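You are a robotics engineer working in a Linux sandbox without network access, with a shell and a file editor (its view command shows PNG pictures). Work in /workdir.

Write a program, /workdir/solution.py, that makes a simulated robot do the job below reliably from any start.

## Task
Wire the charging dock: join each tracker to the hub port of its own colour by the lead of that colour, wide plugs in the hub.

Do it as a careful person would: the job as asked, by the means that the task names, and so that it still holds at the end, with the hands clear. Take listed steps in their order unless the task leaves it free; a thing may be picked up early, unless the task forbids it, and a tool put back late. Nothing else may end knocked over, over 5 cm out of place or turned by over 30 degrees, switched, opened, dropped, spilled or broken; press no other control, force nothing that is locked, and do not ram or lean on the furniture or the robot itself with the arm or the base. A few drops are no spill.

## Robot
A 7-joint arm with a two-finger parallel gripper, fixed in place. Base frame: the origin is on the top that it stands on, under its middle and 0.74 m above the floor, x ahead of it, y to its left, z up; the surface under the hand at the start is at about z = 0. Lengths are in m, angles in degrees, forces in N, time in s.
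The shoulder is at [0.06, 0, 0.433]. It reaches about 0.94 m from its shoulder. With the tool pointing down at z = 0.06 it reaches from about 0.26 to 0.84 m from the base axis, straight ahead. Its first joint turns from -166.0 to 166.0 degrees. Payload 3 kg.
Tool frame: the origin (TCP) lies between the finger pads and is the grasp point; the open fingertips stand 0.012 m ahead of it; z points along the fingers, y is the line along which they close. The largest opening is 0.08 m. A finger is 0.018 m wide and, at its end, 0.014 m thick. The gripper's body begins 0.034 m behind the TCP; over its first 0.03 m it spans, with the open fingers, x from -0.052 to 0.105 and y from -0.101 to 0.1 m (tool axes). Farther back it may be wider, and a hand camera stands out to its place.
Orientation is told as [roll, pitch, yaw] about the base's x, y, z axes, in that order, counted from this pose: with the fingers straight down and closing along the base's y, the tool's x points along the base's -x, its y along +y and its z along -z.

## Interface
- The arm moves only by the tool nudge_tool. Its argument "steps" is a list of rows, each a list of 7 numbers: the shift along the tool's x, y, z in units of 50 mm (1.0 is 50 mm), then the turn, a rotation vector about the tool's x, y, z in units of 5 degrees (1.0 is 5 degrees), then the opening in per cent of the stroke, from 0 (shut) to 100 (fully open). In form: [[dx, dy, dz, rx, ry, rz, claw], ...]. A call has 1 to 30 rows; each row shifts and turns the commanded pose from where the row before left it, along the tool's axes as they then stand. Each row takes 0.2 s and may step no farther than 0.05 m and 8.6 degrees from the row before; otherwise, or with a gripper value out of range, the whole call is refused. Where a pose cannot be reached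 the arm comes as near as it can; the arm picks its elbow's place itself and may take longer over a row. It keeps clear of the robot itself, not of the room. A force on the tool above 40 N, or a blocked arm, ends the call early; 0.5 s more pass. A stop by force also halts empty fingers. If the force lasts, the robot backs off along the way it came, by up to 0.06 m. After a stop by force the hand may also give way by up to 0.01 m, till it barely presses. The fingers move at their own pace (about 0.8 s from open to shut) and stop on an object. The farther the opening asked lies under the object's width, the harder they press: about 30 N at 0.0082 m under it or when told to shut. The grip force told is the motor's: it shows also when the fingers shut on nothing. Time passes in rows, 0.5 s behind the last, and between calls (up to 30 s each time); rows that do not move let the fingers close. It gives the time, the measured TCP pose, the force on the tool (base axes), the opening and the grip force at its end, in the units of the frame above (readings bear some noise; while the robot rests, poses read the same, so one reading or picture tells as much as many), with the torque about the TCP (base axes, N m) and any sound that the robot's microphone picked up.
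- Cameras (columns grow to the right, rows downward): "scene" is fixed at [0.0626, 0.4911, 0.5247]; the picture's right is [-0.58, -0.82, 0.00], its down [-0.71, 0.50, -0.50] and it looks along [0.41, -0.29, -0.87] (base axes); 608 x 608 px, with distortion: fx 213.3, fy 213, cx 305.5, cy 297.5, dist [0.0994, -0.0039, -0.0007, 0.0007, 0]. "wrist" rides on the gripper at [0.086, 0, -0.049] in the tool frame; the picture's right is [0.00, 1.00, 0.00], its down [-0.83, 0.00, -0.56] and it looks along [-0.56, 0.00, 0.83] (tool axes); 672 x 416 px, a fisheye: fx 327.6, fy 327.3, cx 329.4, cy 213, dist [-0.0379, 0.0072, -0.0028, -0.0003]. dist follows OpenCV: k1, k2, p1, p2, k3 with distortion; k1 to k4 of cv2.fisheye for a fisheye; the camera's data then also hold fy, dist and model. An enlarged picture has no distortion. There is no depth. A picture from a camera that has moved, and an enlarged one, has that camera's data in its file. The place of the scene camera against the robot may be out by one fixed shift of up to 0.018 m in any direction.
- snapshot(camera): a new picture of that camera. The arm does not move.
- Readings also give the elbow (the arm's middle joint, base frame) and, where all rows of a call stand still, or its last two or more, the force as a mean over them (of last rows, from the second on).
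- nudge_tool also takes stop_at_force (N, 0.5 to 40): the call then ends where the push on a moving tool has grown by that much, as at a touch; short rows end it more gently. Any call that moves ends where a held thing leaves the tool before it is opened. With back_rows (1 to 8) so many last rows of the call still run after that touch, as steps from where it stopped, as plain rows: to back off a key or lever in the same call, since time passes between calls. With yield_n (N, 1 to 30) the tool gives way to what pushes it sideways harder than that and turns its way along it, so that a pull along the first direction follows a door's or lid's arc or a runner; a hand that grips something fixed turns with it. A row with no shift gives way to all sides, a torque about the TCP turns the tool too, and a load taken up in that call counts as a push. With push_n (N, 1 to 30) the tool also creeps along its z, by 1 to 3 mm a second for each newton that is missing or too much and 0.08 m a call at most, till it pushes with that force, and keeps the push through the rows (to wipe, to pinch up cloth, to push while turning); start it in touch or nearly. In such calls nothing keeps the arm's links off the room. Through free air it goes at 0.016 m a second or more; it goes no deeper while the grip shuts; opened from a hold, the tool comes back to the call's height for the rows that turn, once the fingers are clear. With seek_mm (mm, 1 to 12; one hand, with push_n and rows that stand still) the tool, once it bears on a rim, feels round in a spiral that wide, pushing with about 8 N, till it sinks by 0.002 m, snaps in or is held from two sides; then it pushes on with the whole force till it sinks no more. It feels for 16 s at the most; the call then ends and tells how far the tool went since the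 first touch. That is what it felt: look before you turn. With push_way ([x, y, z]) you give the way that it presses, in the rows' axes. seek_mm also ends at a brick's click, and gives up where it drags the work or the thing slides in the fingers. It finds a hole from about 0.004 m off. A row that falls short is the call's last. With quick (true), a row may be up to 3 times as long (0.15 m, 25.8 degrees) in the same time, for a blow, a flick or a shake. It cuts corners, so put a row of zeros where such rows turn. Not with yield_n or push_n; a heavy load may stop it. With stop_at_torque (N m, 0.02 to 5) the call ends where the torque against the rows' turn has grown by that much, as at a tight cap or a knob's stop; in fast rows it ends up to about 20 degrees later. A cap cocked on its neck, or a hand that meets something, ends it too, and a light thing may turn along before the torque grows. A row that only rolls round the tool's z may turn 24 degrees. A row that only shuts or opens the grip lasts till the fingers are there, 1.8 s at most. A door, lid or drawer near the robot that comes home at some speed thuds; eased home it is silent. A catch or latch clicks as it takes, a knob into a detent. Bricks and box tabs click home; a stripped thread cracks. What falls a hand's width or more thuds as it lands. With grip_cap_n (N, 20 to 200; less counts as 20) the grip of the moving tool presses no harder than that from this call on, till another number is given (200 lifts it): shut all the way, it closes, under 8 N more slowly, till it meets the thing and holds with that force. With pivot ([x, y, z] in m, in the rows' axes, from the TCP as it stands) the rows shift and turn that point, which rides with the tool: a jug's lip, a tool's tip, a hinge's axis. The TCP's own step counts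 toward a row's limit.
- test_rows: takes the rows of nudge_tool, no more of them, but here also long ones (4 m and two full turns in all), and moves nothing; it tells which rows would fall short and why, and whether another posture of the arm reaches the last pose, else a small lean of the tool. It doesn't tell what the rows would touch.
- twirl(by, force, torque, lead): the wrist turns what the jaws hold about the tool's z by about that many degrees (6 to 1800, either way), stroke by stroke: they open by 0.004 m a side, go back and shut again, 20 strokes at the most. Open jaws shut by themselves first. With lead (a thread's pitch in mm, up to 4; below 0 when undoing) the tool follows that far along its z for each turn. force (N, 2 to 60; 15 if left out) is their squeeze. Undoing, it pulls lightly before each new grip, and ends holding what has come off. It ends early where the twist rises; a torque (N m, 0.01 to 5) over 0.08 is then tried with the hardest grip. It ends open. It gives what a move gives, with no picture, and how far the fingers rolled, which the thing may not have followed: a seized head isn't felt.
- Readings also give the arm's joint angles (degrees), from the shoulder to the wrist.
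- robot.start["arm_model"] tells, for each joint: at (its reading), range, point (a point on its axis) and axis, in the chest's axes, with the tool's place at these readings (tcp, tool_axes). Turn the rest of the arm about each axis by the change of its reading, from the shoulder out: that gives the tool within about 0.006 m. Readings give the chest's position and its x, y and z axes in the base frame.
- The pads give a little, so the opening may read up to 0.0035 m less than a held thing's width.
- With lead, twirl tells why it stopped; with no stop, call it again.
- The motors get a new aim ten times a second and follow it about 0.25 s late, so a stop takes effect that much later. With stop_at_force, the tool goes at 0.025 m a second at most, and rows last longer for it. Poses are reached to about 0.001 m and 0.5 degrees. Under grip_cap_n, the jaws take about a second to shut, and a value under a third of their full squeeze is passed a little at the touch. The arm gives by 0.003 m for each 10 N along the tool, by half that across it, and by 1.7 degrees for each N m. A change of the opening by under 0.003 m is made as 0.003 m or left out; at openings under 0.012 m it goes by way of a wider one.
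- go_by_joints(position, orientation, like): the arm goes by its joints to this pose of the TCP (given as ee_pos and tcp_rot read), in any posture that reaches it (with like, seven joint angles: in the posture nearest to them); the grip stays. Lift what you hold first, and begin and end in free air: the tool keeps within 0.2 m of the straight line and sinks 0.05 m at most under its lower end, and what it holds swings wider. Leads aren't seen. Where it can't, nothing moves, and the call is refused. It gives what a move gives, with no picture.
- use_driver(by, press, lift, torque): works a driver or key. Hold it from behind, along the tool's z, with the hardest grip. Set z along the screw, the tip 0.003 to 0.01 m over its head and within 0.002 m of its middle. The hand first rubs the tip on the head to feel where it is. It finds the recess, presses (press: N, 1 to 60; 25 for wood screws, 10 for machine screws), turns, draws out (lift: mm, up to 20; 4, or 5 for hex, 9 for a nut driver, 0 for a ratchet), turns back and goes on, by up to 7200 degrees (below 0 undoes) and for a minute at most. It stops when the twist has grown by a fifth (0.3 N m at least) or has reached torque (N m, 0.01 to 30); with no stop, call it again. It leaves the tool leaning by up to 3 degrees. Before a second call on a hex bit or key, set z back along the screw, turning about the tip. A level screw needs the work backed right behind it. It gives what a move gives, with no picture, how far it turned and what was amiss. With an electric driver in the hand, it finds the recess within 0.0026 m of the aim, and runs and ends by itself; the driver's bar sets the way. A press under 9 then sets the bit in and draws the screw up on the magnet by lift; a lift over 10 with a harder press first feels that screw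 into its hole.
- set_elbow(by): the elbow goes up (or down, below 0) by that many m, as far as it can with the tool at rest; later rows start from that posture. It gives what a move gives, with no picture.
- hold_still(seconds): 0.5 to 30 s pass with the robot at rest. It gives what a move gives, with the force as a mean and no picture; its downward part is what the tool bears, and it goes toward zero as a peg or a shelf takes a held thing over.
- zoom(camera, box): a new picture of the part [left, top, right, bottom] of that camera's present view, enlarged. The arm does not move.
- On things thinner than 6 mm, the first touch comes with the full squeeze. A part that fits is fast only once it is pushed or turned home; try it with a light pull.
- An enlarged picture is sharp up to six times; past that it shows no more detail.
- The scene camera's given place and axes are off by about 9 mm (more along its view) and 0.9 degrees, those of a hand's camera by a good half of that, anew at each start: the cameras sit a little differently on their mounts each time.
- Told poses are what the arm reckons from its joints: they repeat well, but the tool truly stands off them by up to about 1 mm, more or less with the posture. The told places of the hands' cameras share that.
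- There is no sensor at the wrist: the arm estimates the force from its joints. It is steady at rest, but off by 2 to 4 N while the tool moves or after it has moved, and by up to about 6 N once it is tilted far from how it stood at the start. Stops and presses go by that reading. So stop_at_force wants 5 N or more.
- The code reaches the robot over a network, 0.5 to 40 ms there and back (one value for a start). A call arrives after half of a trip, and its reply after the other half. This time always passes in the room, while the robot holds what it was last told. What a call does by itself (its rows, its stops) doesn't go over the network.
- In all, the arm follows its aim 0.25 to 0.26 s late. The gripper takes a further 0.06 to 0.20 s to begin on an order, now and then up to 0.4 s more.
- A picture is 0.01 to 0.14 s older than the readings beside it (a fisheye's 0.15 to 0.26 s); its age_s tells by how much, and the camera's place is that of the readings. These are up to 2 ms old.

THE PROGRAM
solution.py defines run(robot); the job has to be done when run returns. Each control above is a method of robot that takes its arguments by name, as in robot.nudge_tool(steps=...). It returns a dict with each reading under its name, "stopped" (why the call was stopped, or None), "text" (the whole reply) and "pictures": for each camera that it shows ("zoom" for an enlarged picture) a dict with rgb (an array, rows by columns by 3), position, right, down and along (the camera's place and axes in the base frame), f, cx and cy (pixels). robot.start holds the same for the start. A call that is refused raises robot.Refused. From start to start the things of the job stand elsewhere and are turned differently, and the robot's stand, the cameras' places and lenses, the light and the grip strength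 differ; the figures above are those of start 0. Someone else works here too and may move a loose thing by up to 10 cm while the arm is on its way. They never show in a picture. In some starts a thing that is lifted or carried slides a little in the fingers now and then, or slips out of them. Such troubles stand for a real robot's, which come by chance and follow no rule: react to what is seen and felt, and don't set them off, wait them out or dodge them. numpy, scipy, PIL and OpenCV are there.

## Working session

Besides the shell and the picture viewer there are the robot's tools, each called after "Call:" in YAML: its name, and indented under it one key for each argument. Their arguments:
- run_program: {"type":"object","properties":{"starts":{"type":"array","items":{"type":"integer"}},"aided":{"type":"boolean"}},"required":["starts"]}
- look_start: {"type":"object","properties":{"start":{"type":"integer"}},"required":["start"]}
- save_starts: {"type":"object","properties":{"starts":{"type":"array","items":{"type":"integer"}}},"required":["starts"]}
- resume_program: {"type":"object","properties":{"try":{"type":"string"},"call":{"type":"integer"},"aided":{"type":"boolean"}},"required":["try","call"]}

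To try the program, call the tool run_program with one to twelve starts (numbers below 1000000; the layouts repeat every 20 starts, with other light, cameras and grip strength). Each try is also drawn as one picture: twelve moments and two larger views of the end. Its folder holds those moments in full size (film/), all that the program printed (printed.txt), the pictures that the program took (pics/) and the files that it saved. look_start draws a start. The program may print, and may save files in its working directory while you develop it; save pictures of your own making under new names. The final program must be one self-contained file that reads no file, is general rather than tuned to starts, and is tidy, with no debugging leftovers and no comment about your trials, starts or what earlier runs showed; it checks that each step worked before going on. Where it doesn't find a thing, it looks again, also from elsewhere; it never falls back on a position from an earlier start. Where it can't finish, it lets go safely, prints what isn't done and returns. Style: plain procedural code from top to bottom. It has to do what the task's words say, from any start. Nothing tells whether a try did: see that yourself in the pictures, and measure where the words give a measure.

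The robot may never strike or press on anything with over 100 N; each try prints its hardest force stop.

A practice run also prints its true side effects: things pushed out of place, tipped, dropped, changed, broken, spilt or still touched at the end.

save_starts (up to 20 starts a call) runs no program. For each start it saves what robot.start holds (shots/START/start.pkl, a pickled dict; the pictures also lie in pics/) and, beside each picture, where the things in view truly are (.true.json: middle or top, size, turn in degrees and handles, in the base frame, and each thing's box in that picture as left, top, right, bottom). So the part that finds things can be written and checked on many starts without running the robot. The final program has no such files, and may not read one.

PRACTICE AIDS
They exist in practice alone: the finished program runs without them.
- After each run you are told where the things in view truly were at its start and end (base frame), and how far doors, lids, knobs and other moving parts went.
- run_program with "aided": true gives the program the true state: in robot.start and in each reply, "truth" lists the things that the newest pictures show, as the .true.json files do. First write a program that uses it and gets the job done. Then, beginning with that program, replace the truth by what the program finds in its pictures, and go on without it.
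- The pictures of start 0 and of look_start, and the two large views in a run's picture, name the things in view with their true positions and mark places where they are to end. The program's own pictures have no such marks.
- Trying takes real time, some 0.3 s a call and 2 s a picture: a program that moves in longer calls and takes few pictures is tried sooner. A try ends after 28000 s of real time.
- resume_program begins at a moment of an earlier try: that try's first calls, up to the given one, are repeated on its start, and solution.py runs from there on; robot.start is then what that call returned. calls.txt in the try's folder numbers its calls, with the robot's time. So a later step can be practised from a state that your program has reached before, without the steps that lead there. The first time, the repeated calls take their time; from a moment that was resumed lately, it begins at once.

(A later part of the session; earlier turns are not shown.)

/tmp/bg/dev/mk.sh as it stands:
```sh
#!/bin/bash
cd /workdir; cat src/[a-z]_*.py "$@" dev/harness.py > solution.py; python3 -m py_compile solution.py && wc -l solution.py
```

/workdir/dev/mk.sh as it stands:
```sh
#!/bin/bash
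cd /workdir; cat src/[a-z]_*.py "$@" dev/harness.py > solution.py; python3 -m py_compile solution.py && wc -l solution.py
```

```bash
cd /workdir; cat src/g_run.py
```

```text
# ---------------------------------------------------------------- handling plugs

def lift_off(arm, place):
    """Lift the open fingers from a place, first backing off by their lean. Past the ports they open wide, so that nothing stays hooked."""
    out = place + 0.014 * (UP - max(arm["aim_axes"][:, 2] @ WAY, 0) * WAY)
    fly(arm, leg(place), leg(out, step=0.007), leg(above(out, max(out[2], 0.065)), step=0.025),
        leg(above(out), opening=max(arm["opening"], 0.026), step=0.013))


def let_go(arm, least=0.012):
    """Open just enough, draw back from the plug's shoulder, and lift the fingers."""
    move(arm, leg(opening=max(arm["width"] + 0.004, least)))
    lift_off(arm, arm["aim"] - 0.002 * unit(arm["aim_axes"][:, 0] * (1, 1, 0)))


def come_down(arm, tip, axes, opening=None):
    """Lower the fingertips to a place, feeling the way over the last part. Gives the height by which they fell short."""
    place = tcp_of(tip, axes)
    hover = above(place, CARRY_Z if beyond_the_dock(tip, axes) else max(0.057, place[2] + 0.025))
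    if not fly(arm, *rise(arm), leg(above(place), axes, opening, step=0.035), leg(hover, step=0.02)):
        return np.inf
    move(arm, leg(place, step=0.005), stop_at_force=7)
    miss = arm["pos"] - place
    return miss[2] if np.linalg.norm(miss[:2]) < 0.003 else np.inf


def holds_as_meant(arm, bench, plug, hold):
    """Whether the fingers' width is that of the part that they were to close on, with nothing caught beside it."""
    widths = [BODY[kind][0] for kind in missing(bench, plug["colour"])]
    spans = {"body": [(width - 0.0018, width + 0.0004) for width in widths], "collar": [(0.0035, 0.0062)],
             "any": [(0.0004, width + 0.0004) for width in widths], "cord": [(0.0004, 0.003)]}
    return any(least < arm["width"] < most for least, most in spans.get(hold, ()))


def roll_flat(arm, grip):
    """Roll a plug off its edge and into the gap between the fingers, where its cord can't twist it back.

    The higher finger's edge stands on the plug and draws it aside and down, till the lower finger is on the bench.
    The hand then eases off, so that the fingers don't shut under load. False where they didn't get down beside the plug."""
    level, heel = tool_axes(heading(grip["yaw"]), grip["tilt"]), 0.009 * np.sin(np.radians(grip["tilt"]))
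    top = arm["aim"] + FINGERTIP * arm["aim_axes"][:, 2] - 0.002 * UP
    low = above(top + grip["draw"], heel + (grip["opening"] / 2 + FINGER_THICKNESS) * np.sin(np.radians(abs(grip["roll"]))) - 0.0023)
    move(arm, *[leg(tcp_of(tip, grip["axes"]), grip["axes"], step=0.002) for tip in (top, top + grip["draw"] / 2, low)],
         leg(tcp_of(above(low, heel - 0.0008), level), level, rows=4), stop_at_force=22)
    move(arm, leg(arm["pos"], arm["axes"]))
    return (arm["pos"] + FINGERTIP * arm["axes"][:, 2])[2] < heel + 0.006


def pat_flat(arm):
    """Press the plug between the open fingers onto the bench.

    A bend in its cord may hold it up askew, so that it jams in a grip, or with its collar above the pads."""
    low = arm["aim"]
    move(arm, leg(low + 0.035 * UP, step=0.009), leg(opening=0.001))
    move(arm, leg(low + 0.003 * UP, step=0.003), stop_at_force=14)
    print("pat", round((arm["pos"] - low)[2] * 1000, 1))  #dbg


def catch_higher(arm, grip):
    """A bend in its cord may hold a plug's collar up above the pads. Close higher up, and bear it down till the plug lies flat."""
    low = arm["aim"]
    move(arm, leg(opening=grip["opening"]), leg(low + 0.014 * UP, step=0.007), leg(), leg(opening=0))
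    print("higher", arm["width"])  #dbg
    move(arm, leg(low, step=0.003), stop_at_force=10)


def take(arm, bench, plug, grip):
    """Close the fingers on a plug and draw it clear. False, with the hand up again, where they hold nothing or too much."""
    left = come_down(arm, grip["tip"] + grip["run-in"], grip["axes"], grip["opening"])
    sweeps = np.linalg.norm(grip["run-in"]) > 0.005
    if grip["hold"] == "rolling":
        landed = left < 0.016 and roll_flat(arm, grip)
    else:
        landed = left < (0.002 if sweeps else 0.0045) * (1 if bench["tries"][port_of(plug)] < 4 else 3)
    if landed:
        if grip["run-in"].any():
            move(arm, leg(tcp_of(grip["tip"], grip["axes"]) + UP * max(left, 0), grip["axes"], step=0.005), stop_at_force=10)
        move(arm, leg(opening=0))
        on_the_bench = plug["pose"][2] < 2 * LYING_Z
        if grip["hold"] == "collar" and arm["width"] < 0.0004 and on_the_bench:
            catch_higher(arm, grip)
        grip["tip"] = arm["pos"] + FINGERTIP * arm["axes"][:, 2]
        if grip["hold"] in ("body", "any") and abs(arm["width"] - 0.0084) < 0.0006:
            plug["on edge"], grip["hold"] = True, "any"
            bench["on edge"].add(port_of(plug))
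        if grip["hold"] == "rolling" and holds_as_meant(arm, bench, plug, "body"):
            grip["hold"] = "body"
        if holds_as_meant(arm, bench, plug, grip["hold"]):
            if move(arm, *[leg(arm["aim"] + shift, step=0.005) for shift in grip["way out"]], stop_at_force=10):
                return True
        print("take failed", round(left * 1000, 1), arm["width"])  #dbg
        jammed = grip["hold"] == "body" and 0 < arm["width"] - BODY[plug["kind"]][0] < 0.004
        reared = grip["hold"] == "collar" and arm["width"] < 0.0035 and on_the_bench
        move(arm, leg(opening=max(grip["opening"], arm["width"] + 0.004)))
        if jammed or reared:
            pat_flat(arm)
    else: print("take failed", round(left * 1000, 1))  #dbg
    lift_off(arm, arm["aim"])
    return False


def free_spots(arm, bench, plug, grip):
    """Poses (x, y, yaw) for laying a plug down, the best first: clear of other leads, and where its own cord lets it lie.

    The plug stays on its side of its mate, as each crossing of the two twists the cord. Places where it lay to no avail cost more."""
    colour, side = plug["colour"], bench["curl"] * (1 if plug["kind"] == "wide" else -1)
    ends = seats(bench, colour) + [other["pose"][0] for other in bench["plugs"] if other["colour"] == colour]
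    end = ends[0] if ends else plug["pose"][0] - 0.06 * side
    if side * (plug["pose"][0] - end) < -0.03:
        side = -side
    if bench["waiting"] == mate_of(port_of(plug)):
        end = bench["ports"][bench["waiting"]]
    used = max(grip["cord"], 0.03)
    tries, laid = bench["tries"][port_of(plug)], bench["laid"][port_of(plug)]
    chance = np.random.default_rng(tries)
    places = [(x, y) for x in np.arange(-0.26, 0.255, 0.015) for y in (0.06, 0.08, 0.10, 0.12, 0.145, 0.17) if -0.13 < side * (x - end) < 0.22]
    spots = []
    for (x, y), price in zip(places, crowding(bench, colour, places)):
        gap = side * (x - end)
        price += 0.6 * (tries > 1) * chance.random() + 6 * np.linalg.norm(plug["pose"][:2] - (x, y)) + 3 * abs(x - bench["ports"][port_of(plug)]) \
            + 3 * np.exp(-(gap / 0.04) ** 2) + np.interp(gap, (-0.13, 0.05), (5, 0))
        price += sum(1.5 * np.exp(-(np.linalg.norm(place - (x, y)) / 0.035) ** 2) + 0.4 * (y < 0.11) for place in laid)
        if y < 0.1 and (plug["on edge"] or bench["waiting"] and abs(x) < 3 * HUB_PITCH):
            price += 3
        splay = np.arctan2(x - end - 0.06 * side, 0.13)
        for turn in np.arange(-3, 4) * 0.3:
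            behind = np.array([x, y, 0]) + (COLLAR_END - used) * heading(WAY_YAW + turn)
            spare = slack(bench, colour, behind, used)
            bend = np.arccos(heading(WAY_YAW + turn) @ unit(behind - (end, 0.067, 0)))
            strain = 25 * max(0.08 - spare + 0.03 * (bend - np.sin(bend)), 0)
            if behind[1] < 0.24 and spare > 0:
                spots.append((price + abs(turn - splay) + 0.5 * abs(turn) + strain, x, y, WAY_YAW + turn))
    return [spot[1:] for spot in sorted(spots)]


def lay_off(arm, bench, plug, opening):
    """Let go of a plug that was moved on the bench, and enter it as the one to go on with."""
    let_go(arm, opening)
    bench["plugs"].append(plug)
    bench["moved"] = port_of(plug)


def put_down(arm, bench, plug, grip):
    """Lay the held plug on a free part of the bench. One that dangles by its cord is turned only once it is there."""
    height = max(grip["tip"][2] - plug["pose"][2] + LYING_Z, 0)
    askew = plug["pose"][3] - grip["yaw"]
    if grip["hold"] == "cord":
        reach = spin(-grip["yaw"] * UP) @ (plug["pose"][:3] - grip["tip"])
    else:
        askew = np.pi * round(askew / np.pi)
        reach = -grip["place"] * heading(askew)
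    tip, axes = above(arm["aim"] + FINGERTIP * arm["aim_axes"][:, 2], height), arm["aim_axes"]
    refused = set()
    for x, y, yaw in free_spots(arm, bench, plug, grip):
        to = above(np.array([x, y, 0]) - spin((yaw - askew) * UP) @ reach, height)
        to_axes = tool_axes(heading(yaw - askew), grip["tilt"], grip["roll"] * (grip["hold"] != "body"))
        if yaw in refused or not hand_clear(arm, bench, to, to_axes, 0.022):
            continue
        if in_reach(arm, (above(arm["aim"]), arm["aim_axes"]), (above(to), to_axes), (tcp_of(to, to_axes), to_axes)):
            plug = dict(plug, pose=np.array([x, y, LYING_Z, yaw]))
            tip, axes = to, to_axes
            break
        refused.add(yaw)
    print("put down", (plug["pose"][:2] * 1000).round(), round((np.degrees(plug["pose"][3]) + 270) % 360 - 180))  #dbg
    if grip["hold"] == "cord":
        fly(arm, *rise(arm), leg(above(tip), step=0.02))
    come_down(arm, tip, axes)
    bench["laid"][port_of(plug)].append(plug["pose"][:2])
    lay_off(arm, bench, plug, 0.012 if grip["hold"] == "cord" else 0.022)


def carry(arm, bench, to, axes):
    """Lift the held plug and bring the hand to a pose. Past seated leads it goes nose first, so that they slide off its cord."""
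    start = above(arm["aim"])
    slanted = spin(UP * np.sign(to[0] - start[0])) @ axes
    by_way_of = [(start + 0.25 * (to - start), slanted), (to, slanted)]
    if len(bench["seated"]) < 2 or abs(to[0] - start[0]) < 0.08 \
            or not in_reach(arm, (start, arm["aim_axes"]), *by_way_of, (to, axes)):
        by_way_of = []
    return fly(arm, leg(start, step=0.02), *[leg(*pose, step=0.03) for pose in by_way_of], leg(to, axes, step=0.03), leg())


def see_in_hand(arm, bench, plug, expected, doubted):
    """The kind and pose of the held plug, which should be near the expected pose. None where no picture shows it.

    It is taken to have kept its height and pitch, unless that is doubted or the picture plainly tells otherwise.
    The pads set a body square, but a collar lets the plug swing and roll."""
    view, stacks = sharp_edges(look(arm, 200, (330, 278)))
    by_collar = arm["width"] < 0.009
    play = np.diag([0.001, 0.002, 0.004, 0.05, 0.15, 0.4] if by_collar else [0.001, 0.004, 0.0025, 0.03, 0.1, 0.001])
    play[3, 0], play[4, 2] = -COLLAR_HOLD * by_collar * play[3, 3], -COLLAR_HOLD * by_collar * play[4, 4]
    fits = []
    for kind in missing(bench, plug["colour"]):
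        if by_collar or abs(arm["width"] - BODY[kind][0]) < 0.002:
            score, level = fit_held(view, stacks, kind, expected, play[[0, 1, 3, 5]] * [[1], [1.5], [1], [0.3]], 3)
            free_score, free = fit_held(view, stacks, kind, expected, play, 8)
            print("in hand", kind, round(score, 2), ((level - expected) * 1000).round(1), round(free_score, 2), ((free - expected) * 1000).round(1))  #dbg
            tips_apart = abs(free[2] - level[2] + (free[4] - level[4]) * TIP[kind])
            plainly = 0 if doubted else 0.04 if by_collar else min(0.04 + 20 * tips_apart, 0.13)
            fits.append((max(score, free_score), kind, free if free_score > score + plainly else level))
    score, kind, pose = max(fits, key=lambda fit: fit[0], default=(0, None, None))
    return (kind, pose) if score > 0.42 and abs(pose[4]) < 0.5 else None


def line_up(arm, bench, port, pose):
    """With the held plug home in the port: the tool's place and axes, and the plug's pose. None where the hand has no room.

    The plug is set square and its nose a little high, as it dips under the push, or as nearly so as there is room for."""
    pitches, rolls = (0.04, 0, *np.clip(pose[4], (-0.05, -0.1), (0.07, 0.1))), (0, *np.clip(pose[5], (-0.1, -0.2), (0.1, 0.2)))
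    for pitch, roll in sorted(itertools.product(pitches, rolls), key=lambda lean: 2 * abs(lean[0] - 0.04) + abs(lean[1])):
        seated = np.r_[home_pose(bench, port) - (0, 0, pitch * SEATED_Y, 0), pitch, roll]
        turn = plug_frames(seated).T @ plug_frames(pose)
        home, axes = seated[:3] - turn @ (pose[:3] - arm["pos"]), turn @ arm["axes"]
        if abs(axes[2, 1]) < 0.35 and hand_clear(arm, bench, home + FINGERTIP * axes[:, 2], axes, arm["width"]):
            return home, axes, seated
    return None


def collar_grip(arm, bench, pose):
    """The grip on the collar of a plug that sits in its port at this pose, with the fingers as upright as there is room for."""
    way = heading(pose[3])
    tip = pose[:3] + COLLAR_HOLD * way - 0.008 * UP
    tilt = next((tilt for tilt in (5, 11, 17) if hand_clear(arm, bench, tip + 0.008 * WAY, tool_axes(WAY, tilt - 3), 0.005)), 23)
    return {"hold": "collar", "place": COLLAR_HOLD, "tilt": tilt, "roll": 0, "yaw": pose[3], "axes": tool_axes(way, tilt),
            "opening": 0.015, "tip": tip, "run-in": -0.002 * way, "cord": 0.0, "way out": []}


def press(arm, travel=0.017):
    """Press the held plug into its port, hard, and ease off again.

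    The hand is led a little down and nose up, against the way in which the arm gives."""
    onward = leg(arm["aim"] + travel * (WAY - 0.12 * UP), spin(3 * travel * NOSE_UP) @ arm["aim_axes"], step=0.003)
    still_pushing = move(arm, onward, stop_at_force=34)
    print("press", arm["snapped"], still_pushing, arm["width"], arm["reply"]["force"])  #dbg
    if still_pushing:
        move(arm, leg(arm["pos"], arm["axes"]))


def push_home(arm, bench, plug, hold, home, unsure):
    """From just before the port, press the plug in; home is where the TCP would then be. Where it doesn't snap, press on its shoulder.

    Where its line is unsure it feels for the port first. One that doesn't sink then may yet sit in a stiff port's mouth.
    Tells whether the plug went in."""
    farthest, axes = TIP[plug["kind"]] - SEATED_Y - 0.002, arm["aim_axes"]
    arm["snapped"] = False
    if unsure:
        move(arm, leg(rows=3), push_n=25, seek_mm=3.5, push_way=(axes.T @ WAY).tolist())
        arm["aim"], arm["aim_axes"] = arm["pos"], arm["axes"]
        short = arm["pos"][1] - home[1]
        print("seek", "snap" * arm["snapped"], round(short * 1000, 1), arm["reply"].get("the tool went since the first touch"))  #dbg
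        astray = abs(arm["pos"][0] - home[0]) > 0.0045 or not holds_as_meant(arm, bench, plug, hold)
        if short < -0.005 or astray and not arm["snapped"]:
            return False
        if arm["snapped"]:
            return True
        if short > farthest - 0.0005:
            move(arm, leg(home - short * WAY, axes, step=0.001))
    press(arm, arm["aim"][1] - home[1] + (0.006 if hold == "body" else 0.012))
    if arm["snapped"]:
        return True
    short = arm["pos"][1] - home[1] + 0.0005
    print("short", round(short * 1000, 1))  #dbg
    if not -0.005 < short < farthest:
        return False
    if hold == "body":
        grip = collar_grip(arm, bench, home_pose(bench, port_of(plug)) + (0, farthest, 0, 0))
        move(arm, leg(opening=arm["width"] + 0.004))
        move(arm, leg(tcp_of(grip["tip"], grip["axes"]), grip["axes"], step=0.007), leg(rows=2), leg(opening=0))
    if holds_as_meant(arm, bench, plug, "collar"):
        press(arm)
    return True


def plug_in(arm, bench, plug, grip):
    """Carry the held plug to its port, push it home, let go and look. False, still holding it, where it didn't go in.

    A plug that is held by its collar feels for the port only as a last resort, since that tips it in the fingers."""
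    axes = carry_axes(grip)
    home, seated = tcp_of(seated_tip(bench, plug, grip), axes), np.r_[home_pose(bench, port_of(plug)), 0, 0]
    if not carry(arm, bench, above(home - 0.04 * WAY), axes):
        return False
    for attempt in range(3):
        expected = seated + np.r_[arm["pos"] - home, 0, 0, 0]
        seen = holds_as_meant(arm, bench, plug, grip["hold"]) and see_in_hand(arm, bench, plug, expected, attempt == 1)
        if not seen:
            return False
        plug["kind"], pose = seen
        lined_up = line_up(arm, bench, port_of(plug), pose)
        if not lined_up:
            if abs(pose[5]) > 0.3:
                plug["on edge"] = True
                bench["on edge"].add(port_of(plug))
            return False
        home, axes, seated = lined_up
        before = home - WAY * (TIP[plug["kind"]] - SEATED_Y + 0.0025)
        unsure = attempt > 1 if grip["hold"] == "collar" else attempt > 0 or abs(pose[4]) > 0.03
        if fly(arm, leg(before - 0.006 * WAY + 0.02 * UP, axes, step=0.02), leg(before - 0.004 * WAY, step=0.008), leg(before)) \
                and push_home(arm, bench, plug, grip["hold"], home, unsure):
            let_go(arm)
            bench["limits"][port_of(plug)], bench["missed"][port_of(plug)] = 0.0, []
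            confirm_seat(arm, bench, port_of(plug))
            return True
        fly(arm, leg(before - 0.004 * WAY, axes, step=0.006), leg(above(home - 0.04 * WAY), step=0.02), leg())
    return False


def deliver(arm, bench, plug, grip):
    """Bring the held plug into its port if it is held for that, else to a better place on the bench."""
    bench["plugs"] = [other for other in bench["plugs"] if port_of(other) != port_of(plug)]
    if grip["cord"] > STIFF_CORD:
        lay_off(arm, bench, plug, 0.012)
        return
    if grip["hold"] in ("body", "collar") and not bench["waiting"]:
        if plug_in(arm, bench, plug, grip):
            return
        bench["missed"][port_of(plug)].append(grip)
    if arm["width"] > 0.0004:
        put_down(arm, bench, plug, grip)
    else:
        let_go(arm)


def seated_plug(port, pose):
    return {"colour": port[0], "kind": port[1], "pose": pose, "score": 1.0, "on edge": False, "wideness": 0.0}


def unplug(arm, bench, port):
    """Draw a tracker's plug out by its body and lay it on the bench, so that the twist can go out of its cord. Its mate goes next."""
    pose = look_at_seat(arm, bench, port)
    if port not in bench["seated"]:
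        return
    print("=====", *port, "unplug")  #dbg
    grip = dict(collar_grip(arm, bench, pose), hold="body", place=-0.005, tilt=14, axes=tool_axes(WAY, 14), opening=0.019,
                tip=pose[:3] - 0.005 * WAY - 0.003 * UP)
    bench["seated"].remove(port)
    bench["proud"].discard(port)
    if take(arm, bench, seated_plug(port, pose), grip):
        if move(arm, leg(arm["aim"] - 0.014 * WAY, step=0.001), leg(arm["aim"] - 0.025 * WAY, step=0.006)):
            bench["waiting"] = mate_of(port)
            put_down(arm, bench, seated_plug(port, pose), grip)
            bench["waiting"], bench["moved"] = None, mate_of(port)
            bench["patience"][mate_of(port)] = bench["tries"][mate_of(port)] + 7
            return
        let_go(arm)
    bench["seated"].add(port)
    look_at_seat(arm, bench, port)


def handle(arm, bench, port, plug):
    """One try at a loose plug. One that doesn't show, or shows badly, may be in its port after all; else it is sought along its cord.

    A wide plug that its cord keeps on edge, or that can't be got in for another reason, has its other end freed."""
    bench["tries"][port] += 1
    bench["moved"] = None
    at_port = plug is None or (plug["score"] < 0.7 and np.linalg.norm((plug["pose"] - home_pose(bench, port))[:2]) < 0.025)
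    if at_port and bench["tries"][port] > 1:
        look_at_seat(arm, bench, port)
        if port in bench["seated"]:
            return
    missed = bench["missed"][port]
    doubtful = plug is None or (len(missed) % 2 and (plug["score"] < 0.6 or missed[-2:] == [None, None]))
    seen = guess_plug(arm, bench, port) if doubtful else inspect(arm, bench, plug)
    if not seen:
        missed.append(None)
        return
    plug, view, evidence = seen
    twisted = plug["on edge"] or port in bench["on edge"]
    plug["on edge"] |= twisted and 0 < plug["score"] < 0.86
    bench["on edge"].discard(port)
    print("=====", plug["colour"], plug["kind"], round(plug["score"], 2), (plug["pose"][:2] * 1000).round(1), round((np.degrees(plug["pose"][3]) + 270) % 360 - 180), plug["on edge"], round(plug["wideness"], 2))  #dbg
    if port[1] == "wide" and mate_of(port) in bench["seated"] and bench["tries"][port] % (3 if twisted else 12) == 0:
        unplug(arm, bench, mate_of(port))
        return
    grip = plan_grip(arm, bench, plug, view, evidence)
    if grip and grip["hold"] == "cord":
        follow_arch(arm, bench, plug, grip, view)
    if grip and take(arm, bench, plug, grip):
        missed.clear()
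        deliver(arm, bench, plug, grip)
    else:
        missed.append(grip)
        bench["moved"] = port if grip and grip["hold"] == "rolling" else None


def make_room(arm, bench, plug, other):
    """Lay another plug aside, so that this one can go next."""
    bench["waiting"] = port_of(plug)
    handle(arm, bench, port_of(other), other)
    bench["waiting"], bench["moved"] = None, port_of(plug)


def reseat(arm, bench, port):
    """One try at a plug that isn't known to be home: press it in, or on every other try draw it out and plug it in anew.

    Where the fingers miss it, it may droop from its port or stand up from it. Unless it is then held straight by its collar,
    it is laid on the bench."""
    pose = look_at_seat(arm, bench, port)
    bench["reseated"][port] += 1
    if port not in bench["proud"]:
        return
    print("=====", *port, "proud")  #dbg
    bench["seated"].remove(port)
    stands_out = pose[1] > bench["limits"][port]
    out, up = ((0, 0), (0, -0.008), (0.004, 0.003), (0, -0.016))[len(bench["missed"][port]) % 4]
    plug = seated_plug(port, pose + (0, out, up, 0))
    grip = dict(collar_grip(arm, bench, plug["pose"]), hold="any" if stands_out else "collar")
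    arm["snapped"] = False
    if take(arm, bench, plug, grip):
        bench["missed"][port], width = [], arm["width"]
        if up >= 0 and holds_as_meant(arm, bench, plug, "collar"):
            grip["hold"] = "collar"
        straight = above(np.array([bench["ports"][port], arm["aim"][1]]), arm["aim"][2])
        move(arm, leg(straight, tool_axes(WAY, grip["tilt"]), step=0.003))
        if not stands_out or (grip["hold"] == "collar" and bench["reseated"][port] % 2):
            press(arm)
        elif fly(arm, leg(arm["aim"] - 0.02 * WAY, step=0.005)) and arm["width"] > width - 0.0012:
            bench["proud"].remove(port)
            deliver(arm, bench, plug, grip)
            return
        let_go(arm)
    else:
        bench["missed"][port].append(grip)
    confirm_seat(arm, bench, port)


def find_ports(arm):
    """The ports' places, measured anew where the first pictures of the dock don't agree."""
    for afresh in (False, True, True):
        hub = search_hub(arm, afresh)
        ports = hub and measure_dock(arm, hub)
        if ports:
            return ports
    return None


def first_look(arm, ports):
    """What is known of the bench after one look over it. Curl tells on which side of the narrow plugs the wide ones lie."""
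    bench = {"ports": ports, "seated": set(), "proud": set(), "on edge": set(), "plugs": [], "moved": None, "waiting": None,
             "limits": dict.fromkeys(ports, 0.0), "tries": dict.fromkeys(ports, 0), "reseated": dict.fromkeys(ports, 0),
             "patience": dict.fromkeys(ports, 9),
             "missed": {port: [] for port in ports}, "laid": {port: [] for port in ports},
             "map": {colour: np.zeros(MAP_SHAPE, np.float32) for colour in COLOURS}}
    survey(arm, bench)
    places = {port_of(plug): plug["pose"][0] for plug in bench["plugs"]}
    gaps = [x - places.get(mate_of(port), x) for port, x in places.items() if port[1] == "wide"]
    overlaps = {(upper, plug["colour"]) for plug in bench["plugs"] for upper in HUES
                if upper != plug["colour"] and overlap(bench, plug, upper) > 0}
    middles = {colour: np.mean([x for port, x in places.items() if port[0] == colour] or [np.inf]) for colour in COLOURS}
    return dict(bench, curl=1 if sum(gaps) >= 0 else -1, overlaps=overlaps, middles=middles)


def run(robot):
    arm = {"robot": robot, "mount": np.zeros(6), "opening": 0.08, "origin": np.zeros(3), "frame": np.eye(3),
           "popped": False, "snapped": False}
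    note(arm, robot.start)
    ports = find_ports(arm)
    if ports is None:
        print("Not done: the dock's ports were not found, so no lead is plugged in.")
        return
    print(ports)  #dbg
    arm["opening"] = 0.022
    bench = first_look(arm, ports)
    surveys, checked = 0, False
    for _ in range(MOST_STEPS):
        proud = [port for port in sorted(bench["proud"]) if bench["reseated"][port] < MOST_RESEATS]
        lost = [port for port in lost_ports(bench) if bench["tries"][port] < MOST_TRIES]
        plug = next_plug(bench)
        if arm["popped"] or not (plug or proud or checked):
            check_seats(arm, bench)
            checked = True
        elif lost and surveys < (1 if plug else 2):
            survey(arm, bench, closely=surveys > 0)
            surveys += 1
        elif proud or plug or lost:
            before = len(bench["seated"]), lost_ports(bench)
            if proud:
                reseat(arm, bench, proud[0])
            elif plug and in_the_way(bench, plug):
                make_room(arm, bench, plug, in_the_way(bench, plug))
            else:
                handle(arm, bench, port_of(plug) if plug else min(lost, key=bench["tries"].get), plug)
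            checked = False
            if (len(bench["seated"]), lost_ports(bench)) != before or not bench["plugs"]:
                surveys = 0
        else:
            break
        if arm["reply"]["t"] > LIMIT: break  #dbg
    fly(arm, *rise(arm), leg(np.array([0.0, 0.15, 0.18]), tool_axes(WAY, 30)))
    look(arm)  #dbg
    left = [f"{kind} {colour}" for colour, kind in ports if (colour, kind) not in bench["seated"] - bench["proud"]]
    print("Not done: these plugs are not in their ports: " + ", ".join(left) if left else "All five leads are plugged in.")
LIMIT = 1400  #dbg
```

```bash
cd /workdir; cp -r src dev/src_043; dev/mk.sh; df -h . | tail -1
```

```text
1854 solution.py
/dev/vda        252G  5.4G   76G   7% /
```

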